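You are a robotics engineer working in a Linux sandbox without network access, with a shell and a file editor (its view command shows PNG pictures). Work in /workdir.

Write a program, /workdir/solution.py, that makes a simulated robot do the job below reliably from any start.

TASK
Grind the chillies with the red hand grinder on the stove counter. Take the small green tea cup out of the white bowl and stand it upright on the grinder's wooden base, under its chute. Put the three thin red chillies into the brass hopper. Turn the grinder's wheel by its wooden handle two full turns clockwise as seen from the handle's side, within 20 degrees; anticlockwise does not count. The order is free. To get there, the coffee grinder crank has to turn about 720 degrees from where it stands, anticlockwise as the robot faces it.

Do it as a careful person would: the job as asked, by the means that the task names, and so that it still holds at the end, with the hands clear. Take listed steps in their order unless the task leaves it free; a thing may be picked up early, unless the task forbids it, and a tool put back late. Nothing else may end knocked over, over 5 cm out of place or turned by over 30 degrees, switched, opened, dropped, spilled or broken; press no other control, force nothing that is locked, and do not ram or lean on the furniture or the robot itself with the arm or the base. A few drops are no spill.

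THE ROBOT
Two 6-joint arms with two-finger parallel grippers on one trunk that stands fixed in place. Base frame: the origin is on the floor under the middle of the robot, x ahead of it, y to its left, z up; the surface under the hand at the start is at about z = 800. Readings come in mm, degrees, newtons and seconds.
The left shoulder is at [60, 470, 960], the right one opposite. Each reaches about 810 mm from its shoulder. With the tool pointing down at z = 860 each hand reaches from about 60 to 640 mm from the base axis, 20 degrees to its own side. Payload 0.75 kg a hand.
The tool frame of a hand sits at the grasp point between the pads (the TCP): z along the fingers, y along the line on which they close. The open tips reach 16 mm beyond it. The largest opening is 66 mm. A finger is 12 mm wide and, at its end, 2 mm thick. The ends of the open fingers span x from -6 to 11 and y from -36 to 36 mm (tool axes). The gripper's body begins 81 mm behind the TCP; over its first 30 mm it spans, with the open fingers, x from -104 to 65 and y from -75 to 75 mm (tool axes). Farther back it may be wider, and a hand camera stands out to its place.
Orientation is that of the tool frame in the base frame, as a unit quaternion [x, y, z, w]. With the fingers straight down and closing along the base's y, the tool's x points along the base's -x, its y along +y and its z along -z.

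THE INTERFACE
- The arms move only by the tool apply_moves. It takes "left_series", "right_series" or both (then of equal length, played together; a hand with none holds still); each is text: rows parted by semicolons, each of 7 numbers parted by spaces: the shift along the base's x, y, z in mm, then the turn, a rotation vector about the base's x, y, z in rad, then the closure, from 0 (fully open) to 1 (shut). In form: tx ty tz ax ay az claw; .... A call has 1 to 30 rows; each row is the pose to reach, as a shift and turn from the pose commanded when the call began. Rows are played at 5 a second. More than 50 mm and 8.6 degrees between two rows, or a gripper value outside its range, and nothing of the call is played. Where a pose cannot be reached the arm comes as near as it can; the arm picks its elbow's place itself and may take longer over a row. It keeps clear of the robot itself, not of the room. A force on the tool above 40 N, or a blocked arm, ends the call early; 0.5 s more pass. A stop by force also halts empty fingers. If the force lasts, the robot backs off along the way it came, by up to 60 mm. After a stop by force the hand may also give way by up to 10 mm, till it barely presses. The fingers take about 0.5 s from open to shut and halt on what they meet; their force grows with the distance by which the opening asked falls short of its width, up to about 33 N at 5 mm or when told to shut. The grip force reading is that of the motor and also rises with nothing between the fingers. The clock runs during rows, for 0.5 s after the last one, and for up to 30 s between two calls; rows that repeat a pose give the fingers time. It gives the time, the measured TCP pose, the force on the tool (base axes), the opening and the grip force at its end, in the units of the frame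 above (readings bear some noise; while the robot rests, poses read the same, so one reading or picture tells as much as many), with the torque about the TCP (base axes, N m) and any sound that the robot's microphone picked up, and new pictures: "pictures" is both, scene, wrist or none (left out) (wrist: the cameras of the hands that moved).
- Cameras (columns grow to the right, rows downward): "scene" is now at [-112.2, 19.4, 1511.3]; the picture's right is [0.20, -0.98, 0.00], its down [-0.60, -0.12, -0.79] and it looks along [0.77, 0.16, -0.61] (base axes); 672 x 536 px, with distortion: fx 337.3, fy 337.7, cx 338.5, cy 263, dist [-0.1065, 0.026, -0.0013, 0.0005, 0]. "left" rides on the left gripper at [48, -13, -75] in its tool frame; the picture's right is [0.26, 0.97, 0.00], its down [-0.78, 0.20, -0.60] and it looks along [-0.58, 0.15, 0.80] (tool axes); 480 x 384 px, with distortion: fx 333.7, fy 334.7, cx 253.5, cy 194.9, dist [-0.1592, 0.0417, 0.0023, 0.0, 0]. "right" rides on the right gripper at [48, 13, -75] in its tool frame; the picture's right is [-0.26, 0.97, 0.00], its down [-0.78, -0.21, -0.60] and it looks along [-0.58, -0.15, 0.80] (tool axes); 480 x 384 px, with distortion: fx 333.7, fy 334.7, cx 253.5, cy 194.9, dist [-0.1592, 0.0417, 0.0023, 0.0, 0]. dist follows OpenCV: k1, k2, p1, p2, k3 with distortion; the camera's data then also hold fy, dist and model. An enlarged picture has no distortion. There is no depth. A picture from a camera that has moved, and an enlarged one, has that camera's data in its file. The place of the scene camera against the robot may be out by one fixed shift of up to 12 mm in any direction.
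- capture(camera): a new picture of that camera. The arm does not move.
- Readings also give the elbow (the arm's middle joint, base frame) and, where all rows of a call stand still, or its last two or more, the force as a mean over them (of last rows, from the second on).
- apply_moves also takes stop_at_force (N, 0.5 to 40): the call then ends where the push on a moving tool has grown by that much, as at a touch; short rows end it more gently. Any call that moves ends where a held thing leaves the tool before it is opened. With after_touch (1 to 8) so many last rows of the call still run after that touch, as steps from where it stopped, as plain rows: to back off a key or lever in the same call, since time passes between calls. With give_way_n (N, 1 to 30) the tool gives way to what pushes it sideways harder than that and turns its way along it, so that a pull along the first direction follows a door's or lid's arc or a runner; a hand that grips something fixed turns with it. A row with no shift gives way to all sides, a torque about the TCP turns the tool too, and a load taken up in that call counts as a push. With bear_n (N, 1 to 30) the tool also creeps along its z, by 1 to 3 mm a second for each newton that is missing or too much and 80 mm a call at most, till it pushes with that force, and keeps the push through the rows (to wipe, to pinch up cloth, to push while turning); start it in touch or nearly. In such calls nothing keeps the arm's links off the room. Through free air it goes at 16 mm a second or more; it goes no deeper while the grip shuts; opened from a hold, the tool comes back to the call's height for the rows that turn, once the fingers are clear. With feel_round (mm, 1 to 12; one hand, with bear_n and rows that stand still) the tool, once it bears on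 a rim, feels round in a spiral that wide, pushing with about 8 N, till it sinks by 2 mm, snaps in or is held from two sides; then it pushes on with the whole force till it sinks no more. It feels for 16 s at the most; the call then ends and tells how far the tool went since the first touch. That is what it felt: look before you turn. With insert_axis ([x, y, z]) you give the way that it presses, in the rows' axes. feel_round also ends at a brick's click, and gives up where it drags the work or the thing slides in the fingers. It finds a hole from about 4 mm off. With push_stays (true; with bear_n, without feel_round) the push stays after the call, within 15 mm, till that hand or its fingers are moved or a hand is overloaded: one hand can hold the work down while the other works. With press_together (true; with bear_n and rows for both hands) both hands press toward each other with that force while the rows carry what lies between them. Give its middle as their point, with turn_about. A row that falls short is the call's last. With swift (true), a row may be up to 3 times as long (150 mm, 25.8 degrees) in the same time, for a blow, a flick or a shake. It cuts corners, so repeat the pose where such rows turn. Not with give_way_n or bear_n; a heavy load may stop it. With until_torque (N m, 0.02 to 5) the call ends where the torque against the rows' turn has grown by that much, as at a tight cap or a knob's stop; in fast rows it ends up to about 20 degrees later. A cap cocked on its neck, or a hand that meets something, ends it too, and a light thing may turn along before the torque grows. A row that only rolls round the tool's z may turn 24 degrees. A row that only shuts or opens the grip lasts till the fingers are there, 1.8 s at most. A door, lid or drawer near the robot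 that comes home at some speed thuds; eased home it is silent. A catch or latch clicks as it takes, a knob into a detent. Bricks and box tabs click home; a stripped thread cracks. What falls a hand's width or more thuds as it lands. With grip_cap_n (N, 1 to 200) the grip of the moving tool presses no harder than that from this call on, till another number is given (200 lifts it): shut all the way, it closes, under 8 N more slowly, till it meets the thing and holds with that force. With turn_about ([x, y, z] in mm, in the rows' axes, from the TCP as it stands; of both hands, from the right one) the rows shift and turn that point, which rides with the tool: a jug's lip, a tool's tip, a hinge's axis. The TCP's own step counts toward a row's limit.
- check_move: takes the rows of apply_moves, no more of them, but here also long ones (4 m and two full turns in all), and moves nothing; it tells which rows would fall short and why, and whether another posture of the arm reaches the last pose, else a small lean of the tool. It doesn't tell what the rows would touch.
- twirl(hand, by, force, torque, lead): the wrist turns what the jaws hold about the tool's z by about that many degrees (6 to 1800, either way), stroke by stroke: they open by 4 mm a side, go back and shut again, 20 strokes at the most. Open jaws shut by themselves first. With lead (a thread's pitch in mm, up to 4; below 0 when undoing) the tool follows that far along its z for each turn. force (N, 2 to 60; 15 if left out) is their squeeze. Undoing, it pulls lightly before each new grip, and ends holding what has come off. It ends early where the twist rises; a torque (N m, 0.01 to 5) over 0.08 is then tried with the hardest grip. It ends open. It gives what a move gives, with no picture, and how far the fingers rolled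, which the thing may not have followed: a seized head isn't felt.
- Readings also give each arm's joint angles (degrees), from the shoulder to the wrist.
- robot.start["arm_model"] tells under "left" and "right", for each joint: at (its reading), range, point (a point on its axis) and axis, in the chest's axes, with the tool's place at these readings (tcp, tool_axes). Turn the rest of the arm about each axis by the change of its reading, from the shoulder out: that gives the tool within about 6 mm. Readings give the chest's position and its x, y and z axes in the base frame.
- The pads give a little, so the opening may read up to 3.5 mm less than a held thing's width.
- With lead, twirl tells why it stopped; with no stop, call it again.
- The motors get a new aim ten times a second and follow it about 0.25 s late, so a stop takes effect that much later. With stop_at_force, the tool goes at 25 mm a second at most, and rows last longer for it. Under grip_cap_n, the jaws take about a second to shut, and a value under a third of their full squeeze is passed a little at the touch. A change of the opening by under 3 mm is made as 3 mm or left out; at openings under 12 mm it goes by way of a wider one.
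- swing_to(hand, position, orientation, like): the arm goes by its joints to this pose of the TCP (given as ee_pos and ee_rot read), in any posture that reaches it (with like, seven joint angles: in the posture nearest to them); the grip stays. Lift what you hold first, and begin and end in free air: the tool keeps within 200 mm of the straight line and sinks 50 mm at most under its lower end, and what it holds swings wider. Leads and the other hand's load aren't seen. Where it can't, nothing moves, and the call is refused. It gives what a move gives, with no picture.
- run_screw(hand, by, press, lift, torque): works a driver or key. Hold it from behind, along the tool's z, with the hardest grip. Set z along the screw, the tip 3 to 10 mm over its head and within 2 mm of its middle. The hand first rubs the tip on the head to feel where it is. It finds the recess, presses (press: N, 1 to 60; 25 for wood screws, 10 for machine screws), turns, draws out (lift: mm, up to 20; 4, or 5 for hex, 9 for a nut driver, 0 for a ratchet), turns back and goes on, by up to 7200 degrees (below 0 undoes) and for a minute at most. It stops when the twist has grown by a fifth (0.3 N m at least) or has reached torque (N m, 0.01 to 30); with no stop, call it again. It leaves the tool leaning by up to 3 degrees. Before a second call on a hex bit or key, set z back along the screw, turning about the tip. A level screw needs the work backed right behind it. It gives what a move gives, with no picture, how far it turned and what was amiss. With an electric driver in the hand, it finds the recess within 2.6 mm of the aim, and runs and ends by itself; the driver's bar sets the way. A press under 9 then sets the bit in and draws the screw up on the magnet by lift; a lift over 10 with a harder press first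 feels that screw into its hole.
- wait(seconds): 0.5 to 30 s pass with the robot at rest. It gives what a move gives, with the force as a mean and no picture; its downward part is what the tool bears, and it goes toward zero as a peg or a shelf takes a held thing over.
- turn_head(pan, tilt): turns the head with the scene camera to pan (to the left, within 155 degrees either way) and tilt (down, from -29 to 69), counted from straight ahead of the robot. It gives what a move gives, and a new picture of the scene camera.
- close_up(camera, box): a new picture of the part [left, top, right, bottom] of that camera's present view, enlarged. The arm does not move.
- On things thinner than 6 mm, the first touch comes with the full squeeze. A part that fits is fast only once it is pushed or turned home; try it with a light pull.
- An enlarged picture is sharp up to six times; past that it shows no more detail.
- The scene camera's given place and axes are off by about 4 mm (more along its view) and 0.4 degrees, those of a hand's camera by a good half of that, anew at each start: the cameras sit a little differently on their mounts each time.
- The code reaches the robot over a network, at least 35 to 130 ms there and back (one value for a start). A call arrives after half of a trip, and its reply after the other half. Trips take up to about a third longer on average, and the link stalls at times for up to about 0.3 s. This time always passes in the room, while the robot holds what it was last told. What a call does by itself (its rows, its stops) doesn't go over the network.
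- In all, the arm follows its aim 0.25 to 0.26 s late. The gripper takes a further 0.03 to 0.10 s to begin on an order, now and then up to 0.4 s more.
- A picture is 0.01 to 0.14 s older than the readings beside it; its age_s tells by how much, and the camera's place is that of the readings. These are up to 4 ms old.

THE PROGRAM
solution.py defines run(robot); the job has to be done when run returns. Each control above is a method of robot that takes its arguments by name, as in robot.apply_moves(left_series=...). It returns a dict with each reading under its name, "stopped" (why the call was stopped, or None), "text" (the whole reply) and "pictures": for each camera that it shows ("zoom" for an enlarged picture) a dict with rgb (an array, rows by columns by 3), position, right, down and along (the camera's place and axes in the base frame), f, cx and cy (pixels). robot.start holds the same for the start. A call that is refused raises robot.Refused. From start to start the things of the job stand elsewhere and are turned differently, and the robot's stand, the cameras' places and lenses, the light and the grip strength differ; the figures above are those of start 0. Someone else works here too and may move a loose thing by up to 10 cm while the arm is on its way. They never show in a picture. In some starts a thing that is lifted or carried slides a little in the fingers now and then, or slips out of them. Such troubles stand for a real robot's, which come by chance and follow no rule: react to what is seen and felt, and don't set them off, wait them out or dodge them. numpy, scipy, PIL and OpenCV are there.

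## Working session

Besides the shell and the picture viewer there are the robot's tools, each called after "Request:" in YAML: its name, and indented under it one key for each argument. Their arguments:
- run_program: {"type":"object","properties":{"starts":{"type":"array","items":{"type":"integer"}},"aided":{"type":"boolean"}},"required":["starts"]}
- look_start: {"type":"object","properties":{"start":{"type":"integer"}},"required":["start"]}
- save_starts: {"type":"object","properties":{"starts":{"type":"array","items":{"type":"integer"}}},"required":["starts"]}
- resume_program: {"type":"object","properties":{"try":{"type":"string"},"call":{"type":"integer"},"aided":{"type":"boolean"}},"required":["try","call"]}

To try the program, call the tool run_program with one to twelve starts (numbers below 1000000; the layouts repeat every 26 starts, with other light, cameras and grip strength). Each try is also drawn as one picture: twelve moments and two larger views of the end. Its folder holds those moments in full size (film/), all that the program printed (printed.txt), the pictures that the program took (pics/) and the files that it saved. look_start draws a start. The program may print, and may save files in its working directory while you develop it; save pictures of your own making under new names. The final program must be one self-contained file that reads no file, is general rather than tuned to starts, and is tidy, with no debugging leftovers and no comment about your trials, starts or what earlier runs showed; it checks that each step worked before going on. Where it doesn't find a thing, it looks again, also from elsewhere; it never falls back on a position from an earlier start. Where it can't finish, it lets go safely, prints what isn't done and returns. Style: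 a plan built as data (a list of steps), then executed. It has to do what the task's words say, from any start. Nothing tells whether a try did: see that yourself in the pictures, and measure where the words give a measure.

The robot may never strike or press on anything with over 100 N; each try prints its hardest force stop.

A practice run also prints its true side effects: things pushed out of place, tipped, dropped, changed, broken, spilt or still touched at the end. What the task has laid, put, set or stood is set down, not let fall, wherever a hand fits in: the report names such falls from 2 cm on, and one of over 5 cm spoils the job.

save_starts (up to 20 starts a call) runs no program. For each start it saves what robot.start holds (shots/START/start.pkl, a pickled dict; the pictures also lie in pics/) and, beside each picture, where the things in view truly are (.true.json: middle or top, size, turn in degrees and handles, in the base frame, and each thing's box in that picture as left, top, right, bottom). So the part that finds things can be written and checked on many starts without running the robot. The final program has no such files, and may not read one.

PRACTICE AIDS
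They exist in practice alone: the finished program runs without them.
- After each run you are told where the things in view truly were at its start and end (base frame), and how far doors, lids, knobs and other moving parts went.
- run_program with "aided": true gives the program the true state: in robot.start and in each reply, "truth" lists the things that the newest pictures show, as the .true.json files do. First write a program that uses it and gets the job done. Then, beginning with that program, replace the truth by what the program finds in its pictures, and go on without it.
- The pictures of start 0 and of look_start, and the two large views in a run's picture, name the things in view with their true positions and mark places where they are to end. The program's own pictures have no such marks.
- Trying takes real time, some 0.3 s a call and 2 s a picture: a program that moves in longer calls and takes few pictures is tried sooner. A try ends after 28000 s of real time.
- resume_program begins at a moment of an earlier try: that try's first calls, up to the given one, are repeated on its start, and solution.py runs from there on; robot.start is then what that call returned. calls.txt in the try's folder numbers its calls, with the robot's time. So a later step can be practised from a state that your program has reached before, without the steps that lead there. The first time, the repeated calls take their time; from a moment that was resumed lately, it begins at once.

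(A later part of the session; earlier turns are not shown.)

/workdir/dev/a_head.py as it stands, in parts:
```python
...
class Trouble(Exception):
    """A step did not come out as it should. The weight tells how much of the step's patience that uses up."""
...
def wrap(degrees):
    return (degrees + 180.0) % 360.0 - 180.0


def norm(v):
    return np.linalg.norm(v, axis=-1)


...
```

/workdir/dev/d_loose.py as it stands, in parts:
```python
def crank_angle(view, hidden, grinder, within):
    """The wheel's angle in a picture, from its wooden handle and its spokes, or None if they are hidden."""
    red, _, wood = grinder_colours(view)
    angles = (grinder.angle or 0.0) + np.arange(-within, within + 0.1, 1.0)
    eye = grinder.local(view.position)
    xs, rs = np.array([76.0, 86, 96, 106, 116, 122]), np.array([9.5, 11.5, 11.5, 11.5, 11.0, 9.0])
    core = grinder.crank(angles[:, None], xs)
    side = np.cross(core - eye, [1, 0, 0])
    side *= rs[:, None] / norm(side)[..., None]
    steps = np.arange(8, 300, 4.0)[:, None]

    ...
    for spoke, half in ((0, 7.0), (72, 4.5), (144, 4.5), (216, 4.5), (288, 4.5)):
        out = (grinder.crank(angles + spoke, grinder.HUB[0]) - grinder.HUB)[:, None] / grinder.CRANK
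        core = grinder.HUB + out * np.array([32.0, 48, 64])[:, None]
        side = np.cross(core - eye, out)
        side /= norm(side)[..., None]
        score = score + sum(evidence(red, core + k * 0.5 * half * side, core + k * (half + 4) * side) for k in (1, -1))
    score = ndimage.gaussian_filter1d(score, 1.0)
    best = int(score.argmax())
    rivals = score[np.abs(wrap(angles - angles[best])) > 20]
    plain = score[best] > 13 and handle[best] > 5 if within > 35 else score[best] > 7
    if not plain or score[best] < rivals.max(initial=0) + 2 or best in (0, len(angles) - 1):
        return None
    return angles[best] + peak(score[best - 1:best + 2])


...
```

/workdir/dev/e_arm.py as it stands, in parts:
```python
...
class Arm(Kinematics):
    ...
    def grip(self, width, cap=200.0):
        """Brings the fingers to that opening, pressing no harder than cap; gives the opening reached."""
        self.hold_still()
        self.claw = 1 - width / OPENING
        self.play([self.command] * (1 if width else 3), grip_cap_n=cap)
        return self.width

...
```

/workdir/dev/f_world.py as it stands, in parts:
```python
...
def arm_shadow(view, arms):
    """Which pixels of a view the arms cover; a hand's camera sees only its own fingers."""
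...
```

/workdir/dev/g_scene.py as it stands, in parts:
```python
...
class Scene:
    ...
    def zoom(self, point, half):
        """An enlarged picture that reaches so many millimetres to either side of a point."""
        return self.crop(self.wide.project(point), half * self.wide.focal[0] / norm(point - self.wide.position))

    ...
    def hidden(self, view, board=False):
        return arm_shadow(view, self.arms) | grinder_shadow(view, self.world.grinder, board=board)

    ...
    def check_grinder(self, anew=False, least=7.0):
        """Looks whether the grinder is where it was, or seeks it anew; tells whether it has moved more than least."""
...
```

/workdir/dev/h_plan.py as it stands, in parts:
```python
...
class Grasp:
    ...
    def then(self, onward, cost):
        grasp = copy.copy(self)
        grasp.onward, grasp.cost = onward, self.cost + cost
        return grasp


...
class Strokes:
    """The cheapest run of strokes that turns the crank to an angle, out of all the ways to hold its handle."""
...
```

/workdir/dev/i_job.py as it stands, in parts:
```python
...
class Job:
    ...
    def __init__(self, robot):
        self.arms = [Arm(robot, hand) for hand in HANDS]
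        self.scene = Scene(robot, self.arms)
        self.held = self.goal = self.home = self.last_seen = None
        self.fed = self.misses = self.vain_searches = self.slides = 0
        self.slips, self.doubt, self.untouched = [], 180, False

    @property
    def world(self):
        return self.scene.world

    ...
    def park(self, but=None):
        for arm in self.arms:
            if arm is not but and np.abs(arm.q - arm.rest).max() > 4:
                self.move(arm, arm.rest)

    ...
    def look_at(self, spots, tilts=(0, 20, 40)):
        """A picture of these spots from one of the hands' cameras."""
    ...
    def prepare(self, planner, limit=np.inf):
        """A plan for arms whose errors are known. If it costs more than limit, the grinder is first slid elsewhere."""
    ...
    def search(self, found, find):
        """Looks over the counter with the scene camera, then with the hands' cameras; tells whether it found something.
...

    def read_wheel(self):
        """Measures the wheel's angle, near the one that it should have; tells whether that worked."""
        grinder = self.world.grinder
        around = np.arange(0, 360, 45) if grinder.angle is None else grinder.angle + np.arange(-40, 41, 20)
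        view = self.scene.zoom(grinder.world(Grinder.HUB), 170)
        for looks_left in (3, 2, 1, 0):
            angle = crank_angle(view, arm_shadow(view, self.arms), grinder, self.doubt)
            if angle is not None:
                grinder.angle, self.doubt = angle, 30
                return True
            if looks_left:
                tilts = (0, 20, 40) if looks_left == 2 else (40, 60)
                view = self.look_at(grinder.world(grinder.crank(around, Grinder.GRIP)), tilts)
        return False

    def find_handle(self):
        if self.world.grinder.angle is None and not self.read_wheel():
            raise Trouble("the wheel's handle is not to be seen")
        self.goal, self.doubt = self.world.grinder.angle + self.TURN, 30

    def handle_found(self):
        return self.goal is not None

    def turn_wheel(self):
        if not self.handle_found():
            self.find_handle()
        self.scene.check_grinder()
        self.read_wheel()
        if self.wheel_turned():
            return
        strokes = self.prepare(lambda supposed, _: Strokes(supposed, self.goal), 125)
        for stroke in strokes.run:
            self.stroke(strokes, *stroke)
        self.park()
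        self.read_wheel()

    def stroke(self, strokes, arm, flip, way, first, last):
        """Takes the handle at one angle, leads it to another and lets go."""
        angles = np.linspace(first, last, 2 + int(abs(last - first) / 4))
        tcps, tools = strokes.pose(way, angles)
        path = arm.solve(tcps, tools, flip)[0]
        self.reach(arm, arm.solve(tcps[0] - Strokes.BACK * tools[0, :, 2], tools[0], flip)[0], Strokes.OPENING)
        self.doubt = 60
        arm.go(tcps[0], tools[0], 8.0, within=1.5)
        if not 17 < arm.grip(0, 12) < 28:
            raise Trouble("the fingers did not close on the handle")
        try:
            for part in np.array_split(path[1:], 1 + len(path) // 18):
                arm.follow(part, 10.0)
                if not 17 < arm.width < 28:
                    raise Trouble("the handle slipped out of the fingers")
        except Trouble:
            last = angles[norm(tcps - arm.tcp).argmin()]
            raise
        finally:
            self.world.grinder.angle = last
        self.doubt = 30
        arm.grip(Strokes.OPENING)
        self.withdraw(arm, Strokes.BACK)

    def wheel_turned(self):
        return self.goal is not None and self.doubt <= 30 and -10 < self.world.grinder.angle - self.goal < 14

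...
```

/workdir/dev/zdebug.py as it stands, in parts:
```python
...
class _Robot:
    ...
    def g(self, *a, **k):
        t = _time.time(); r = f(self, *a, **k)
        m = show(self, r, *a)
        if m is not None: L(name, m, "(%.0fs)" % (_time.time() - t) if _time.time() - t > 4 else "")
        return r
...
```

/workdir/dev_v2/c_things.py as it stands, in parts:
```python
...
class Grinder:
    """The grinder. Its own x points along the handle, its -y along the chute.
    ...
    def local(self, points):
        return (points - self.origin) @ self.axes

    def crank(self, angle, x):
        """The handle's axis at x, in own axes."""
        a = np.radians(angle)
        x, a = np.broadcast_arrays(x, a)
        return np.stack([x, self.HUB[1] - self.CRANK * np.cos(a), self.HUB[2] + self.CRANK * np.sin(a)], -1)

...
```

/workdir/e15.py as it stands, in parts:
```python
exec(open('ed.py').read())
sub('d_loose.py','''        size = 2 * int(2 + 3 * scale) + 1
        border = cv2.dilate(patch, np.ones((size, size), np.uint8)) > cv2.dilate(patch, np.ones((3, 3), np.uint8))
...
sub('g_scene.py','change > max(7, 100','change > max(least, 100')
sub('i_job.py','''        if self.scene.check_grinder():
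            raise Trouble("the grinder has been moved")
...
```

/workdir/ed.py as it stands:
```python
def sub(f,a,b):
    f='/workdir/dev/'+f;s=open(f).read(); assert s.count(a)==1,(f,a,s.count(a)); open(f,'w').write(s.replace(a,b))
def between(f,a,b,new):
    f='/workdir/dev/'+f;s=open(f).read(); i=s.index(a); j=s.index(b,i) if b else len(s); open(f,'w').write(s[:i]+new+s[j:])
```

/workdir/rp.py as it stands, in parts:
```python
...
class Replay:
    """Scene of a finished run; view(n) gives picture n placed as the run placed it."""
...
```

Request:
run_program:
  starts: [165,181,171,177,178,156,158,159,162,168,173,176]

```text
start 165: the program ran to its end; ended at 437 s after 185 calls; force stops 0; side effects: none; picture: runs/024_start165/film.png
truly, at the start (base frame, mm): tea cup middle [735.0, -186.0, 837.0], turned -90.0 degrees; chilli middle [559.0, -291.0, 805.0], turned -75.0 degrees; coffee grinder middle [485.0, -59.0, 936.0], turned 180.0 degrees; chilli middle [638.0, 198.0, 805.0], turned -4.0 degrees; chilli middle [584.0, -362.0, 805.0], turned -129.0 degrees; coffee grinder crank middle [426.0, -76.0, 962.0], turned to 0.1 degrees (shut 0.0, open 360.0)
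truly, at the end (base frame, mm): tea cup middle [484.0, -6.0, 841.0], turned -72.0 degrees; coffee grinder chute top [485.0, -7.0, 818.0], turned 180.0 degrees; chilli middle [485.0, -90.0, 1024.0], turned -138.0 degrees; coffee grinder middle [485.0, -59.0, 936.0], turned 180.0 degrees; coffee grinder crank middle [426.0, -76.0, 961.0], turned to -716.9 degrees (shut 0.0, open 360.0)
truly, parts that move: coffee grinder crank turns from 0 (shut) to 360 (open) degrees: 0.1 at the start, -716.9 to 0.4 on the way, -716.9 at the end; hob right zone button slides from 0 (shut) to 2 (open) mm: -0 at the start, -0 to -0 on the way, -0 at the end; hob plus button slides from 0 (shut) to 2 (open) mm: -0 at the start, -0 to -0 on the way, -0 at the end; hob power button slides from 0 (shut) to 2 (open) mm: -0 at the start, -0 to -0 on the way, -0 at the end
Done: put the chillies into the hopper.
Done: stand the cup under the chute.
Done: turn the wheel twice.
Done: put the grinder back.
Done: draw the hands back.

start 181: the program ran to its end; ended at 512 s after 223 calls; force stops 2, the hardest at 40 N; side effects: none; picture: runs/024_start181/film.png
truly, at the start (base frame, mm): tea cup middle [735.0, -136.0, 837.0], turned -90.0 degrees; coffee grinder chute top [442.0, -48.0, 818.0], turned -47.0 degrees; chilli middle [474.0, -276.0, 805.0], turned 122.0 degrees; coffee grinder middle [480.0, -12.0, 936.0], turned -47.0 degrees; chilli middle [457.0, 213.0, 805.0], turned 73.0 degrees; chilli middle [610.0, -195.0, 805.0], turned 12.0 degrees; coffee grinder crank middle [533.0, -45.0, 962.0], turned to 0.1 degrees (shut 0.0, open 360.0)
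truly, at the end (base frame, mm): tea cup middle [435.0, -46.0, 841.0], turned -130.0 degrees; chilli middle [515.0, 29.0, 1044.0], turned -117.0 degrees; coffee grinder middle [480.0, -13.0, 936.0], turned -48.0 degrees; chilli middle [505.0, 8.0, 1028.0], turned 140.0 degrees; chilli middle [508.0, 4.0, 1017.0], turned 80.0 degrees; coffee grinder crank middle [532.0, -45.0, 962.0], turned to -717.3 degrees (shut 0.0, open 360.0)
truly, parts that move: coffee grinder crank turns from 0 (shut) to 360 (open) degrees: 0.1 at the start, -717.3 to 0.9 on the way, -717.3 at the end; hob right zone button slides from 0 (shut) to 2 (open) mm: -0 at the start, -0 to -0 on the way, -0 at the end; hob plus button slides from 0 (shut) to 2 (open) mm: -0 at the start, -0 to -0 on the way, -0 at the end
While trying to stand the cup under the chute: the right arm was stopped: stopped in row 7 (right hand): the force on the tool passed its limit at 40 N (the readings are from after the stop); the commanded pose is now the measured one.
While trying to stand the cup under the chute: the right arm was stopped: stopped in row 3 (right hand): the force on the tool passed its limit at 40 N (the readings are from after the stop); the commanded pose is now the measured one.
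Done: put the chillies into the hopper.
Done: stand the cup under the chute.
Done: turn the wheel twice.
Done: put the grinder back.
Done: draw the hands back.

start 171: the program ran to its end; ended at 638 s after 259 calls; force stops 1, the hardest at 40 N; side effects: none; picture: runs/024_start171/film.png
truly, at the start (base frame, mm): tea cup middle [635.0, -86.0, 837.0], turned -90.0 degrees; coffee grinder chute top [365.0, 13.0, 818.0], turned -29.0 degrees; chilli middle [459.0, -117.0, 805.0], turned -86.0 degrees; coffee grinder middle [390.0, 59.0, 936.0], turned -29.0 degrees; chilli middle [482.0, 335.0, 805.0], turned -56.0 degrees; chilli middle [347.0, -105.0, 805.0], turned 45.0 degrees; coffee grinder crank middle [450.0, 45.0, 962.0], turned to 0.1 degrees (shut 0.0, open 360.0); hob right zone button middle [600.0, 490.0, 860.0], slid to -0.0 (shut 0.0, open 2.0); annatto oil bottle middle [660.0, -485.0, 918.0], turned -90.0 degrees
truly, at the end (base frame, mm): tea cup middle [362.0, 12.0, 841.0], turned -131.0 degrees; coffee grinder middle [390.0, 59.0, 936.0], turned -29.0 degrees; chilli middle [406.0, 85.0, 1017.0], turned 150.0 degrees; chilli middle [414.0, 103.0, 1031.0], turned -115.0 degrees; coffee grinder crank middle [450.0, 45.0, 962.0], turned to -720.4 degrees (shut 0.0, open 360.0); hob right zone button middle [600.0, 490.0, 860.0], slid to -0.0 (shut 0.0, open 2.0); annatto oil bottle middle [660.0, -485.0, 918.0], turned -90.0 degrees
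truly, parts that move: coffee grinder crank turns from 0 (shut) to 360 (open) degrees: 0.1 at the start, -720.4 to 2.7 on the way, -720.4 at the end; hob right zone button slides from 0 (shut) to 2 (open) mm: -0 at the start, -0 to -0 on the way, -0 at the end; hob plus button slides from 0 (shut) to 2 (open) mm: -0 at the start, -0 to -0 on the way, -0 at the end; hob power button slides from 0 (shut) to 2 (open) mm: -0 at the start, -0 to -0 on the way, -0 at the end; hob minus button slides from 0 (shut) to 2 (open) mm: -0 at the start, -0 to -0 on the way, -0 at the end; kettle lid turns from 0 (shut) to 82 (open) degrees: -0 at the start, -0 to -0 on the way, -0 at the end
While trying to turn the wheel twice: the right arm was stopped: stopped in row 4 (right hand): the force on the tool passed its limit at 40 N (the readings are from after the stop); the commanded pose is now the measured one.
Done: put the chillies into the hopper.
Done: stand the cup under the chute.
Done: turn the wheel twice.
Done: put the grinder back.
Done: draw the hands back.

start 177: the program ran to its end; ended at 481 s after 213 calls; force stops 0; side effects: none; picture: runs/024_start177/film.png
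truly, at the start (base frame, mm): tea cup middle [685.0, -86.0, 837.0], turned -90.0 degrees; coffee grinder chute top [468.0, 80.0, 818.0], turned -90.0 degrees; chilli middle [561.0, -338.0, 805.0], turned -83.0 degrees; coffee grinder middle [520.0, 80.0, 936.0], turned -90.0 degrees; chilli middle [474.0, 212.0, 805.0], turned 31.0 degrees; chilli middle [438.0, -81.0, 805.0], turned 80.0 degrees; coffee grinder crank middle [537.0, 21.0, 962.0], turned to 0.1 degrees (shut 0.0, open 360.0)
truly, at the end (base frame, mm): tea cup middle [469.0, 78.0, 841.0], turned -107.0 degrees; coffee grinder chute top [466.0, 79.0, 818.0], turned -92.0 degrees; coffee grinder middle [518.0, 78.0, 936.0], turned -92.0 degrees; chilli middle [552.0, 78.0, 1022.0], turned 102.0 degrees; coffee grinder crank middle [534.0, 18.0, 962.0], turned to -717.3 degrees (shut 0.0, open 360.0)
truly, parts that move: coffee grinder crank turns from 0 (shut) to 360 (open) degrees: 0.1 at the start, -717.3 to 0.1 on the way, -717.3 at the end; hob right zone button slides from 0 (shut) to 2 (open) mm: -0 at the start, -0 to -0 on the way, -0 at the end; hob plus button slides from 0 (shut) to 2 (open) mm: -0 at the start, -0 to -0 on the way, -0 at the end; hob power button slides from 0 (shut) to 2 (open) mm: -0 at the start, -0 to -0 on the way, -0 at the end; kettle lid turns from 0 (shut) to 82 (open) degrees: -0 at the start, -0 to -0 on the way, -0 at the end
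Done: put the chillies into the hopper.
Done: stand the cup under the chute.
Done: turn the wheel twice.
Done: put the grinder back.
Done: draw the hands back.

start 178: the program ran to its end; ended at 407 s after 182 calls; force stops 0; side effects: none; picture: runs/024_start178/film.png
truly, at the start (base frame, mm): tea cup middle [685.0, -86.0, 837.0], turned -90.0 degrees; coffee grinder chute top [390.0, 52.0, 818.0], turned -118.0 degrees; chilli middle [492.0, -294.0, 805.0], turned 171.0 degrees; coffee grinder middle [436.0, 28.0, 936.0], turned -118.0 degrees; chilli middle [501.0, 212.0, 805.0], turned 145.0 degrees; chilli middle [367.0, -118.0, 805.0], turned 141.0 degrees; coffee grinder crank middle [424.0, -33.0, 962.0], turned to 0.1 degrees (shut 0.0, open 360.0)
truly, at the end (base frame, mm): tea cup middle [390.0, 52.0, 841.0], turned -115.0 degrees; coffee grinder chute top [390.0, 52.0, 818.0], turned -118.0 degrees; chilli middle [465.0, 15.0, 1015.0], turned -116.0 degrees; coffee grinder middle [436.0, 28.0, 936.0], turned -118.0 degrees; chilli middle [460.0, 7.0, 1021.0], turned 145.0 degrees; chilli middle [473.0, 31.0, 1040.0], turned -117.0 degrees; coffee grinder crank middle [423.0, -33.0, 961.0], turned to -715.5 degrees (shut 0.0, open 360.0)
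truly, parts that move: coffee grinder crank turns from 0 (shut) to 360 (open) degrees: 0.1 at the start, -715.5 to 1 on the way, -715.5 at the end; hob right zone button slides from 0 (shut) to 2 (open) mm: -0 at the start, -0 to -0 on the way, -0 at the end; hob plus button slides from 0 (shut) to 2 (open) mm: -0 at the start, -0 to -0 on the way, -0 at the end
Done: put the chillies into the hopper.
Done: stand the cup under the chute.
Done: turn the wheel twice.
Done: put the grinder back.
Done: draw the hands back.

start 156: the program ran to its end; ended at 622 s after 269 calls; force stops 0; side effects: none; picture: runs/024_start156/film.png
truly, at the start (base frame, mm): tea cup middle [635.0, -86.0, 837.0], turned -90.0 degrees; coffee grinder chute top [518.0, 111.0, 818.0], turned -2.0 degrees; chilli middle [376.0, -113.0, 805.0], turned -116.0 degrees; coffee grinder middle [520.0, 163.0, 936.0], turned -2.0 degrees; chilli middle [383.0, 240.0, 805.0], turned -110.0 degrees; chilli middle [376.0, -177.0, 805.0], turned -12.0 degrees; coffee grinder crank middle [580.0, 178.0, 962.0], turned to 0.1 degrees (shut 0.0, open 360.0); hob right zone button middle [600.0, 490.0, 860.0], slid to -0.0 (shut 0.0, open 2.0); annatto oil bottle middle [660.0, -485.0, 918.0], turned -90.0 degrees; hob plus button middle [600.0, 620.0, 860.0], slid to -0.0 (shut 0.0, open 2.0)
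truly, at the end (base frame, mm): tea cup middle [513.0, 107.0, 841.0], turned -104.0 degrees; coffee grinder chute top [507.0, 110.0, 818.0], turned 0.0 degrees; coffee grinder middle [507.0, 162.0, 936.0], turned 0.0 degrees; coffee grinder crank middle [567.0, 179.0, 962.0], turned to -717.4 degrees (shut 0.0, open 360.0); hob right zone button middle [600.0, 490.0, 860.0], slid to -0.0 (shut 0.0, open 2.0)
truly, parts that move: coffee grinder crank turns from 0 (shut) to 360 (open) degrees: 0.1 at the start, -717.7 to 0.5 on the way, -717.4 at the end; hob right zone button slides from 0 (shut) to 2 (open) mm: -0 at the start, -0 to -0 on the way, -0 at the end; hob plus button slides from 0 (shut) to 2 (open) mm: -0 at the start, -0 to -0 on the way, -0 at the end; hob power button slides from 0 (shut) to 2 (open) mm: -0 at the start, -0 to -0 on the way, -0 at the end; hob minus button slides from 0 (shut) to 2 (open) mm: -0 at the start, -0 to -0 on the way, -0 at the end; hob left zone button slides from 0 (shut) to 2 (open) mm: -0 at the start, -0 to -0 on the way, -0 at the end; kettle switch turns from 0 (shut) to 14 (open) degrees: 0 at the start, 0 to 0 on the way, 0 at the end; kettle lid turns from 0 (shut) to 82 (open) degrees: -0 at the start, -0 to -0 on the way, -0 at the end
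While trying to put the chillies into the hopper: the left arm was stopped: stopped in row 1 (left hand): the held thing left the tool; the commanded pose is now the measured one.
Done: put the chillies into the hopper.
Done: stand the cup under the chute.
Done: turn the wheel twice.
Done: put the grinder back.
Done: draw the hands back.

start 158: the program ran to its end; ended at 517 s after 228 calls; force stops 1, the hardest at 40 N; side effects: none; picture: runs/024_start158/film.png
truly, at the start (base frame, mm): tea cup middle [635.0, -86.0, 837.0], turned -90.0 degrees; coffee grinder chute top [455.0, 99.0, 818.0], turned -90.0 degrees; chilli middle [430.0, -198.0, 805.0], turned 66.0 degrees; coffee grinder middle [507.0, 99.0, 936.0], turned -90.0 degrees; chilli middle [332.0, 215.0, 805.0], turned -175.0 degrees; chilli middle [468.0, -124.0, 805.0], turned 128.0 degrees; coffee grinder crank middle [524.0, 40.0, 962.0], turned to 0.1 degrees (shut 0.0, open 360.0); hob right zone button middle [600.0, 490.0, 860.0], slid to -0.0 (shut 0.0, open 2.0); annatto oil bottle middle [660.0, -485.0, 918.0], turned -90.0 degrees
truly, at the end (base frame, mm): tea cup middle [453.0, 98.0, 841.0], turned -91.0 degrees; coffee grinder chute top [455.0, 98.0, 818.0], turned -90.0 degrees; chilli middle [547.0, 105.0, 1022.0], turned 145.0 degrees; coffee grinder middle [507.0, 98.0, 936.0], turned -90.0 degrees; coffee grinder crank middle [523.0, 38.0, 961.0], turned to -716.7 degrees (shut 0.0, open 360.0); hob right zone button middle [600.0, 490.0, 860.0], slid to -0.0 (shut 0.0, open 2.0); annatto oil bottle middle [660.0, -485.0, 918.0], turned -90.0 degrees
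truly, parts that move: coffee grinder crank turns from 0 (shut) to 360 (open) degrees: 0.1 at the start, -716.7 to 0.3 on the way, -716.7 at the end; hob right zone button slides from 0 (shut) to 2 (open) mm: -0 at the start, -0 to -0 on the way, -0 at the end; hob plus button slides from 0 (shut) to 2 (open) mm: -0 at the start, -0 to -0 on the way, -0 at the end
While trying to stand the cup under the chute: the right arm was stopped: stopped in row 4 (right hand): the force on the tool passed its limit at 40 N (the readings are from after the stop); the commanded pose is now the measured one.
Done: put the chillies into the hopper.
Done: stand the cup under the chute.
Done: turn the wheel twice.
Done: put the grinder back.
Done: draw the hands back.

start 159: the program ran to its end; ended at 546 s after 237 calls; force stops 0; side effects: none; picture: runs/024_start159/film.png
truly, at the start (base frame, mm): tea cup middle [635.0, -86.0, 837.0], turned -90.0 degrees; coffee grinder chute top [351.0, 42.0, 818.0], turned -47.0 degrees; chilli middle [438.0, -254.0, 805.0], turned -79.0 degrees; coffee grinder middle [389.0, 77.0, 936.0], turned -47.0 degrees; chilli middle [527.0, 239.0, 805.0], turned 168.0 degrees; chilli middle [404.0, -123.0, 805.0], turned 89.0 degrees; coffee grinder crank middle [442.0, 46.0, 962.0], turned to 0.1 degrees (shut 0.0, open 360.0); hob right zone button middle [600.0, 490.0, 860.0], slid to -0.0 (shut 0.0, open 2.0); annatto oil bottle middle [660.0, -485.0, 918.0], turned -90.0 degrees
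truly, at the end (base frame, mm): tea cup middle [353.0, 41.0, 841.0], turned -139.0 degrees; coffee grinder chute top [351.0, 42.0, 818.0], turned -47.0 degrees; chilli middle [412.0, 100.0, 1015.0], turned -121.0 degrees; coffee grinder middle [389.0, 77.0, 936.0], turned -47.0 degrees; chilli middle [404.0, 91.0, 1020.0], turned 156.0 degrees; chilli middle [425.0, 107.0, 1024.0], turned -83.0 degrees; coffee grinder crank middle [442.0, 46.0, 962.0], turned to -718.7 degrees (shut 0.0, open 360.0); hob right zone button middle [600.0, 490.0, 860.0], slid to -0.0 (shut 0.0, open 2.0); annatto oil bottle middle [660.0, -485.0, 918.0], turned -90.0 degrees
truly, parts that move: coffee grinder crank turns from 0 (shut) to 360 (open) degrees: 0.1 at the start, -718.7 to 2.8 on the way, -718.7 at the end; hob right zone button slides from 0 (shut) to 2 (open) mm: -0 at the start, -0 to -0 on the way, -0 at the end; hob plus button slides from 0 (shut) to 2 (open) mm: -0 at the start, -0 to -0 on the way, -0 at the end
While trying to put the chillies into the hopper: the fingers did not close on the chilli.
Done: put the chillies into the hopper.
Done: stand the cup under the chute.
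Done: turn the wheel twice.
Done: put the grinder back.
Done: draw the hands back.

start 162: the program ran to its end; ended at 794 s after 362 calls; force stops 1, the hardest at 40 N; side effects: none; picture: runs/024_start162/film.png
truly, at the start (base frame, mm): tea cup middle [685.0, -136.0, 837.0], turned -90.0 degrees; coffee grinder chute top [429.0, -60.0, 818.0], turned -9.0 degrees; chilli middle [452.0, -235.0, 805.0], turned -141.0 degrees; coffee grinder middle [437.0, -9.0, 936.0], turned -9.0 degrees; chilli middle [467.0, 150.0, 805.0], turned 105.0 degrees; chilli middle [473.0, -293.0, 805.0], turned -15.0 degrees; coffee grinder crank middle [499.0, -1.0, 962.0], turned to 0.1 degrees (shut 0.0, open 360.0)
truly, at the end (base frame, mm): tea cup middle [399.0, -80.0, 841.0], turned -104.0 degrees; chilli middle [425.0, -6.0, 1020.0], turned -125.0 degrees; coffee grinder middle [412.0, -26.0, 936.0], turned -13.0 degrees; chilli middle [417.0, 8.0, 1018.0], turned -136.0 degrees; coffee grinder crank middle [474.0, -23.0, 963.0], turned to -721.4 degrees (shut 0.0, open 360.0)
truly, parts that move: coffee grinder crank turns from 0 (shut) to 360 (open) degrees: 0.1 at the start, -721.9 to 0.3 on the way, -721.4 at the end; hob right zone button slides from 0 (shut) to 2 (open) mm: -0 at the start, -0 to -0 on the way, -0 at the end; hob plus button slides from 0 (shut) to 2 (open) mm: -0 at the start, -0 to -0 on the way, -0 at the end
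While trying to put the chillies into the hopper: the chilli does not lie as expected.
While trying to turn the wheel twice: the left arm was stopped: stopped in row 5 (left hand): the force on the tool passed its limit at 40 N (the readings are from after the stop); the commanded pose is now the measured one.
Done: put the chillies into the hopper.
Done: stand the cup under the chute.
Done: turn the wheel twice.
Done: put the grinder back.
Done: draw the hands back.

start 168: the program ran to its end; ended at 474 s after 236 calls; force stops 0; side effects: none; picture: runs/024_start168/film.png
truly, at the start (base frame, mm): tea cup middle [685.0, -236.0, 837.0], turned -90.0 degrees; coffee grinder chute top [458.0, -7.0, 818.0], turned -105.0 degrees; chilli middle [518.0, -207.0, 805.0], turned -64.0 degrees; coffee grinder middle [508.0, -21.0, 936.0], turned -105.0 degrees; chilli middle [571.0, 125.0, 805.0], turned -172.0 degrees; chilli middle [496.0, -283.0, 805.0], turned -163.0 degrees; coffee grinder crank middle [509.0, -83.0, 962.0], turned to 0.1 degrees (shut 0.0, open 360.0)
truly, at the end (base frame, mm): tea cup middle [463.0, -10.0, 841.0], turned -134.0 degrees; coffee grinder chute top [458.0, -7.0, 818.0], turned -105.0 degrees; chilli middle [547.0, -33.0, 1027.0], turned -116.0 degrees; coffee grinder middle [508.0, -21.0, 936.0], turned -105.0 degrees; chilli middle [532.0, -37.0, 1019.0], turned 176.0 degrees; coffee grinder crank middle [509.0, -83.0, 961.0], turned to 7.2 degrees (shut 0.0, open 360.0)
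truly, parts that move: coffee grinder crank turns from 0 (shut) to 360 (open) degrees: 0.1 at the start, 0.1 to 7.2 on the way, 7.2 at the end; hob right zone button slides from 0 (shut) to 2 (open) mm: -0 at the start, -0 to -0 on the way, -0 at the end; hob plus button slides from 0 (shut) to 2 (open) mm: -0 at the start, -0 to -0 on the way, -0 at the end; hob power button slides from 0 (shut) to 2 (open) mm: -0 at the start, -0 to -0 on the way, -0 at the end; hob minus button slides from 0 (shut) to 2 (open) mm: -0 at the start, -0 to -0 on the way, -0 at the end; kettle lid turns from 0 (shut) to 82 (open) degrees: -0 at the start, -0 to -0 on the way, -0 at the end
While trying to turn the wheel twice: the fingers did not close on the handle.
While trying to turn the wheel twice: the fingers did not close on the handle.
While trying to turn the wheel twice: the fingers did not close on the handle.
While trying to turn the wheel twice: the fingers did not close on the handle.
While trying to turn the wheel twice: the fingers did not close on the handle.
While trying to turn the wheel twice: the fingers did not close on the handle.
While trying to turn the wheel twice: the fingers did not close on the handle.
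While trying to turn the wheel twice: the fingers did not close on the handle.
While trying to turn the wheel twice: the fingers did not close on the handle.
While trying to turn the wheel twice: the fingers did not close on the handle.
Done: put the chillies into the hopper.
Done: stand the cup under the chute.
Not done: turn the wheel twice.
Done: put the grinder back.
Done: draw the hands back.

start 173: the program ran to its end; ended at 526 s after 227 calls; force stops 0; side effects: none; picture: runs/024_start173/film.png
truly, at the start (base frame, mm): tea cup middle [635.0, -136.0, 837.0], turned -90.0 degrees; coffee grinder chute top [364.0, -48.0, 818.0], turned -68.0 degrees; chilli middle [391.0, -270.0, 805.0], turned -50.0 degrees; coffee grinder middle [412.0, -29.0, 936.0], turned -68.0 degrees; chilli middle [534.0, 237.0, 805.0], turned -166.0 degrees; chilli middle [400.0, -171.0, 805.0], turned -40.0 degrees; coffee grinder crank middle [450.0, -78.0, 962.0], turned to 0.1 degrees (shut 0.0, open 360.0); hob right zone button middle [600.0, 440.0, 860.0], slid to -0.0 (shut 0.0, open 2.0); hob plus button middle [600.0, 570.0, 860.0], slid to -0.0 (shut 0.0, open 2.0)
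truly, at the end (base frame, mm): tea cup middle [366.0, -50.0, 841.0], turned -168.0 degrees; coffee grinder chute top [363.0, -49.0, 818.0], turned -69.0 degrees; coffee grinder middle [411.0, -31.0, 936.0], turned -69.0 degrees; chilli middle [442.0, -21.0, 1015.0], turned 144.0 degrees; coffee grinder crank middle [449.0, -80.0, 962.0], turned to -718.4 degrees (shut 0.0, open 360.0); hob right zone button middle [600.0, 440.0, 860.0], slid to -0.0 (shut 0.0, open 2.0); hob plus button middle [600.0, 570.0, 860.0], slid to -0.0 (shut 0.0, open 2.0)
truly, parts that move: coffee grinder crank turns from 0 (shut) to 360 (open) degrees: 0.1 at the start, -718.4 to 0.1 on the way, -718.4 at the end; hob right zone button slides from 0 (shut) to 2 (open) mm: -0 at the start, -0 to -0 on the way, -0 at the end; hob plus button slides from 0 (shut) to 2 (open) mm: -0 at the start, -0 to -0 on the way, -0 at the end; hob power button slides from 0 (shut) to 2 (open) mm: -0 at the start, -0 to -0 on the way, -0 at the end
While trying to put the chillies into the hopper: the chilli does not lie as expected.
While trying to put the chillies into the hopper: the fingers did not close on the chilli.
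While trying to put the chillies into the hopper: the right arm was stopped: stopped in row 3 (right hand): the held thing left the tool; the commanded pose is now the measured one.
While trying to put the chillies into the hopper: the right arm was stopped: stopped in row 3 (right hand): the held thing left the tool; the commanded pose is now the measured one.
While trying to put the chillies into the hopper: the fingers did not close on the chilli.
Done: put the chillies into the hopper.
Done: stand the cup under the chute.
Done: turn the wheel twice.
Done: put the grinder back.
Done: draw the hands back.

start 176: the program ran to its end; ended at 591 s after 264 calls; force stops 0; side effects: none; picture: runs/024_start176/film.png
truly, at the start (base frame, mm): coffee grinder chute top [120.0, 818.0, 818.0], turned 0.0 degrees; chilli middle [403.0, 799.0, 805.0], turned -52.0 degrees; coffee grinder middle [120.0, 870.0, 936.0], turned 0.0 degrees; chilli middle [3.0, 780.0, 805.0], turned 135.0 degrees; chilli middle [227.0, 882.0, 805.0], turned 86.0 degrees; coffee grinder crank middle [179.0, 887.0, 962.0], turned to 0.1 degrees (shut 0.0, open 360.0); stock powder jar lid middle [-8.0, 1090.0, 1015.0], turned 0.0 degrees; stock powder jar middle [-8.0, 1090.0, 912.0], turned 0.0 degrees
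truly, at the end (base frame, mm): tea cup middle [120.0, 820.0, 841.0], turned -64.0 degrees; coffee grinder chute top [120.0, 818.0, 818.0], turned 0.0 degrees; coffee grinder middle [120.0, 870.0, 936.0], turned 0.0 degrees; coffee grinder crank middle [179.0, 887.0, 962.0], turned to -719.6 degrees (shut 0.0, open 360.0)
truly, parts that move: coffee grinder crank turns from 0 (shut) to 360 (open) degrees: 0.1 at the start, -719.6 to 0.9 on the way, -719.6 at the end; hob right zone button slides from 0 (shut) to 2 (open) mm: -0 at the start, -0 to -0 on the way, -0 at the end; hob plus button slides from 0 (shut) to 2 (open) mm: -0 at the start, -0 to -0 on the way, -0 at the end; hob power button slides from 0 (shut) to 2 (open) mm: -0 at the start, -0 to -0 on the way, -0 at the end
While trying to find the cup: the cup is nowhere to be seen.
While trying to put the chillies into the hopper: the fingers did not close on the chilli.
While trying to put the chillies into the hopper: the chilli does not lie as expected.
Done: put the chillies into the hopper.
Done: stand the cup under the chute.
Done: turn the wheel twice.
Done: put the grinder back.
Done: draw the hands back.
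```

```bash
cd /workdir; grep -n "survey\|read_wheel\|prepare\|TROUBLE\|grip ('.*(0, 12)\|fit_near" runs/024_start168/log.txt | cut -c1-200 | sed -n 1,70p
```

```text
3: 10     1 survey [507.4 -30.  800. ] -105.6 angle -91.66495203971863 lift -6.1 jars [[730, 48, 1027], [818, -725, 1045], [722, -652, 1045]] bowl [ 678.2 -244.6  800. ] (24s)
10: 19    30 prepare right 10.8 way [10, 180, -18, 32] z [-16  -4 -98] at [ 516 -285  816] onward None (65s)
12: 24    42 fit_near 0.60 [507.5 -29.8 800. ] -105.3 
20: 33    59 fit_near 0.64 [507.4 -29.8 800. ] -105.4 
32: 47   113 prepare left 20.2 way [-20, 180, -18, 32] z [ 33   4 -93] at [585 116 818] onward None (114s)
34: 49   122 fit_near 0.63 [507.5 -29.8 800. ] -105.5 
46: 59   140 fit_near 0.60 [507.4 -29.6 800. ] -105.2 
52: 64   148 prepare right 11.7 way [-10, 180, -9, 32] z [ -7  15 -98] at [ 512 -208  817] onward None (4s)
56: 68   164 fit_near 0.61 [507.4 -29.9 800. ] -105.4 
64: 77   183 fit_near 0.62 [507.4 -29.8 800. ] -105.4 
69: 83   193 prepare right 10.3 way [34, 0, 35] z [ 51  21 -82] at [ 679 -246  856] onward None 
72: 86   201 fit_near 0.62 [507.4 -29.9 800. ] -105.4 
82:102   227 fit_near 0.67 [511.1 -29.9 800. ] -104.8 
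90:110   244 fit_near 0.59 [507.5 -29.9 800. ] -105.3 
92:117   244 fit_near 0.60 [507.5 -29.9 800. ] -105.3 
95:124   244 fit_near 0.60 [507.5 -29.9 800. ] -105.3 (6s)
96:125   244 read_wheel True -83.55572521686554 
97:125   244 prepare 24 r86:45/180 r246:60/180 r446:60/180 r628:60/180 (9s)
100:128   264 fit_near 0.61 [507.5 -29.9 800. ] -105.3 
102:130   270 grip ('right', (0, 12), 0.0) (7s)
103:130   270 TROUBLE the fingers did not close on the handle < stroke < turn_wheel < carry_out < run < run
105:134   274 fit_near 0.60 [507.5 -29.9 800. ] -105.3 
106:135   274 read_wheel True -83.5314564500004 
107:135   274 prepare 24 r86:45/180 r246:60/180 r446:60/180 r628:60/180 (9s)
110:138   285 fit_near 0.63 [507.5 -29.9 800. ] -105.3 
112:140   290 grip ('right', (0, 12), 0.8) (7s)
113:140   290 TROUBLE the fingers did not close on the handle < stroke < turn_wheel < carry_out < run < run
115:144   295 fit_near 0.63 [507.5 -29.9 800. ] -105.3 
116:145   295 read_wheel True -83.5707082580775 
117:145   295 prepare 24 r86:45/180 r246:60/180 r446:60/180 r628:60/180 (9s)
120:148   306 fit_near 0.62 [507.5 -29.9 800. ] -105.3 
122:151   312 grip ('right', (0, 12), 0.0) (6s)
123:151   312 TROUBLE the fingers did not close on the handle < stroke < turn_wheel < carry_out < run < run
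125:155   316 fit_near 0.59 [507.5 -29.9 800. ] -105.3 
126:156   316 read_wheel True -83.52452840097249 
127:156   316 prepare 24 r86:45/180 r246:60/180 r446:60/180 r628:60/180 (17s)
130:159   328 fit_near 0.63 [507.5 -29.9 800. ] -105.3 
132:161   333 grip ('right', (0, 12), 0.8) (7s)
133:161   333 TROUBLE the fingers did not close on the handle < stroke < turn_wheel < carry_out < run < run
135:165   337 fit_near 0.63 [507.5 -29.9 800. ] -105.3 
136:166   337 read_wheel True -83.55723949335515 
137:166   337 prepare 24 r86:45/180 r246:60/180 r446:60/180 r628:60/180 (8s)
140:169   349 fit_near 0.61 [507.5 -29.9 800. ] -105.4 
142:171   354 grip ('right', (0, 12), 0.5) (6s)
143:171   354 TROUBLE the fingers did not close on the handle < stroke < turn_wheel < carry_out < run < run
145:175   358 fit_near 0.62 [507.5 -29.9 800. ] -105.3 
146:176   358 read_wheel True -83.55656668008305 
147:176   358 prepare 24 r86:45/180 r246:60/180 r446:60/180 r628:60/180 (9s)
150:179   370 fit_near 0.62 [507.5 -29.9 800. ] -105.3 
152:183   378 grip ('right', (0, 12), 0.0) (6s)
153:183   378 TROUBLE the fingers did not close on the handle < stroke < turn_wheel < carry_out < run < run
155:187   382 fit_near 0.60 [507.5 -29.9 800. ] -105.2 
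156:188   382 read_wheel True -83.56105580204166 
157:188   382 prepare 24 r86:45/180 r246:60/180 r446:60/180 r628:60/180 (8s)
160:191   393 fit_near 0.63 [507.5 -29.9 800. ] -105.3 
162:193   398 grip ('right', (0, 12), 0.0) (6s)
163:193   398 TROUBLE the fingers did not close on the handle < stroke < turn_wheel < carry_out < run < run
165:197   403 fit_near 0.63 [507.5 -29.9 800. ] -105.3 
166:198   403 read_wheel True -83.5916008411441 
167:198   403 prepare 24 r86:45/180 r246:60/180 r446:60/180 r628:60/180 (8s)
170:201   414 fit_near 0.62 [507.5 -29.9 800. ] -105.3 
172:204   420 grip ('right', (0, 12), 0.8) (6s)
173:204   420 TROUBLE the fingers did not close on the handle < stroke < turn_wheel < carry_out < run < run
175:208   424 fit_near 0.60 [507.5 -29.9 800. ] -105.3 
176:209   424 read_wheel True -83.53598227561451 
177:209   424 prepare 24 r86:45/180 r246:60/180 r446:60/180 r628:60/180 (8s)
180:212   436 fit_near 0.63 [507.5 -29.9 800. ] -105.3 
182:214   441 grip ('right', (0, 12), 0.5) (7s)
183:214   441 TROUBLE the fingers did not close on the handle < stroke < turn_wheel < carry_out < run < run
185:218   446 fit_near 0.63 [507.5 -29.9 800. ] -105.3 
```

View /workdir/runs/024_start168/film.png

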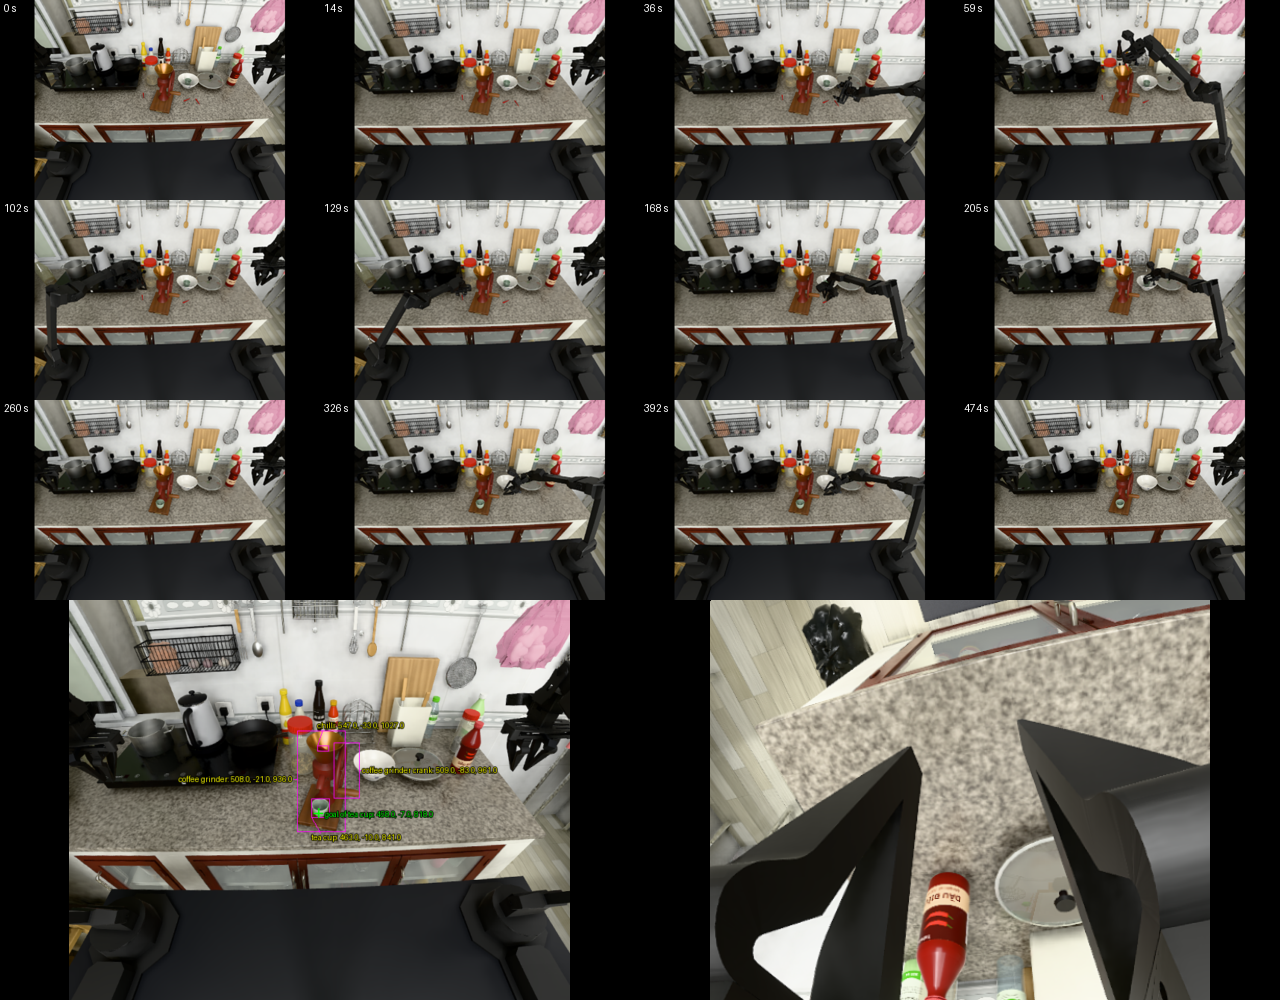

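```bash
cd /workdir; cat > e16.py <<'E'
exec(open('ed.py').read())
sub('d_loose.py','''    """The wheel's angle in a picture, from its wooden handle and its spokes, or None if they are hidden."""
''','''    """The wheel's angle in a picture, from its wooden handle and its spokes.

    None if they are hidden, or if the wheel is seen so much from its edge that two angles look alike."""
''')
sub('d_loose.py','''    rivals = score[np.abs(wrap(angles - angles[best])) > 20]
    plain = score[best] > 13 and handle[best] > 5 if within > 35 else score[best] > 7
    if not plain or score[best] < rivals.max(initial=0) + 2 or best in (0, len(angles) - 1):
        return None
''','''    apart, sights = np.abs(wrap(angles - angles[best])), grinder.crank(angles, grinder.GRIP) - eye
    alike = norm(np.cross(sights, sights[best])) / norm(sights[best]) < 20
    plain = score[best] > 13 and handle[best] > 5 if within > 35 else score[best] > 7
    plain = plain and score[best] >= score[apart > 20].max(initial=0) + 2 and not alike[apart > 45].any()
    if not plain or best in (0, len(angles) - 1):
        return None
''')
between('i_job.py','    def read_wheel(self):','    def stroke(self','''    def read_wheel(self):
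        """Measures the wheel's angle, near the one that it should have; tells whether that worked.

        If it may be anywhere, the scene camera has already failed and only the hands' cameras are asked."""
        grinder, lost = self.world.grinder, self.doubt >= 180
        around = np.arange(0, 360, 45) if lost else grinder.angle + np.arange(-40, 41, 20)
        for tilts in [None, (40, 60), (0, 20, 40), (40, 60)][lost:]:
            view = (self.look_at(grinder.world(grinder.crank(around, Grinder.GRIP)), tilts) if tilts
                    else self.scene.zoom(grinder.world(Grinder.HUB), 170))
            angle = crank_angle(view, arm_shadow(view, self.arms), grinder, self.doubt)
            if angle is not None:
                grinder.angle, self.doubt = angle, 30
                return True
        return False

    def find_handle(self):
        if self.world.grinder.angle is None and not self.read_wheel():
            raise Trouble("the wheel's handle is not to be seen")
        self.goal, self.doubt = self.world.grinder.angle + self.TURN, 30

    def handle_found(self):
        return self.goal is not None

    def turn_wheel(self):
        """Turns the wheel on to its goal. A handle that is far from where it was first seen was seen wrongly then."""
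        if not self.handle_found():
            self.find_handle()
        self.scene.check_grinder()
        self.read_wheel()
        if not self.begun and abs(self.world.grinder.angle + self.TURN - self.goal) > 45:
            self.find_handle()
        if self.wheel_turned():
            return
        strokes = self.prepare(lambda supposed, _: Strokes(supposed, self.goal), 125)
        for stroke in strokes.run:
            self.stroke(strokes, *stroke)
        self.park()
        self.read_wheel()

''')
sub('i_job.py','''        if not 17 < arm.grip(0, 12) < 28:
            raise Trouble("the fingers did not close on the handle")
''','''        if not 17 < arm.grip(0, 12) < 28:
            self.doubt = 180
            raise Trouble("the fingers did not close on the handle")
        self.begun = True
''')
sub('i_job.py','''        self.slips, self.doubt, self.untouched = [], 180, False
''','''        self.slips, self.doubt, self.begun, self.untouched = [], 180, False, False
''')
E
python3 e16.py
cat > t43.py <<'E'
exec(open('rp.py').read())
for d in sorted(glob.glob('runs/02[0-4]_start*')):
    run=os.path.basename(d)
    try: R=Replay(run)
    except Exception as e: continue
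    old=re.search(r'survey .*? angle (\S+)',open(d+'/log.txt',errors='ignore').read()).group(1)
    n=int(os.path.basename(sorted(glob.glob(d+'/pics/*zoom*.png'))[0])[:3])
    v=R.view(n);g=R.W.grinder;g.angle=None
    a=crank_angle(v,arm_shadow(v,R.arms),g,180)
    e=g.local(v.position)
    print(run,'L%d'%(int(run.split('start')[1])%26),'yaw %.0f'%g.yaw,'eye x %.0f'%e[0],'old',old[:6],'new',a and round(a,1),flush=True)
E
python3 t43.py
```

```text
020_start29 L3 yaw -47 eye x -305 old 0.3648 new 0.4
020_start30 L4 yaw -90 eye x 23 old -1.593 new None
020_start31 L5 yaw -30 eye x -457 old -1.190 new -1.1
020_start34 L8 yaw -90 eye x 36 old -1.403 new None
020_start37 L11 yaw -98 eye x 99 old -1.081 new None
020_start38 L12 yaw -105 eye x 148 old None new None
020_start58 L6 yaw -9 eye x -553 old 1.6795 new 1.7
021_start39 L13 yaw -93 eye x 46 old -2.447 new None
021_start40 L14 yaw -42 eye x -431 old -1.118 new -1.0
021_start41 L15 yaw -29 eye x -429 old -0.886 new -0.9
021_start42 L16 yaw -74 eye x -214 old -1.616 new -1.6
021_start43 L17 yaw -68 eye x -216 old -0.964 new -0.9
021_start48 L22 yaw -118 eye x 275 old 9.0357 new 9.0
021_start51 L25 yaw -47 eye x -417 old -1.347 new -1.3
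021_start84 L6 yaw -9 eye x -554 old 1.5281 new 1.5
022_start104 L0 yaw -2 eye x -633 old 0.8699 new 0.9
022_start106 L2 yaw -90 eye x 74 old -2.294 new None
022_start109 L5 yaw -30 eye x -460 old -0.161 new -0.2
022_start111 L7 yaw -150 eye x 434 old -0.503 new -0.3
022_start113 L9 yaw -180 eye x 594 old 1.0027 new 1.0
022_start114 L10 yaw -90 eye x 22 old -1.250 new None
022_start122 L18 yaw -23 eye x -502 old -0.535 new -0.6
022_start123 L19 yaw 33 eye x -544 old None new None
022_start128 L24 yaw -154 eye x 488 old -0.473 new -0.5
023_start130 L0 yaw -2 eye x -641 old 0.7677 new 0.8
023_start131 L1 yaw 36 eye x -484 old None new None
023_start136 L6 yaw -9 eye x -542 old 1.6861 new 1.7
023_start139 L9 yaw -180 eye x 598 old 1.1167 new 1.1
023_start144 L14 yaw -43 eye x -436 old -0.693 new -0.7
023_start145 L15 yaw -28 eye x -431 old -0.778 new -0.8
023_start146 L16 yaw -74 eye x -213 old -1.245 new -1.2
023_start149 L19 yaw 33 eye x -534 old None new None
023_start150 L20 yaw 0 eye x -287 old -1.437 new None
023_start151 L21 yaw -90 eye x 65 old -0.970 new None
023_start153 L23 yaw -12 eye x -457 old 0.6520 new 0.5
023_start155 L25 yaw -47 eye x -417 old -0.229 new -0.2
024_start156 L0 yaw -1 eye x -632 old 0.7890 new 0.8
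024_start158 L2 yaw -90 eye x 74 old -1.427 new None
024_start159 L3 yaw -47 eye x -311 old -1.558 new -1.6
024_start162 L6 yaw -9 eye x -550 old 0.4644 new 0.5
024_start165 L9 yaw -180 eye x 615 old 0.7535 new 0.7
024_start168 L12 yaw -106 eye x 142 old -91.66 new None
024_start171 L15 yaw -29 eye x -429 old -1.094 new -1.1
024_start173 L17 yaw -68 eye x -224 old -0.799 new -0.8
024_start176 L20 yaw -0 eye x -289 old -0.682 new None
024_start177 L21 yaw -91 eye x 79 old -1.361 new None
024_start178 L22 yaw -117 eye x 265 old -3.413 new -3.4
024_start181 L25 yaw -48 eye x -409 old -1.843 new -1.9
```

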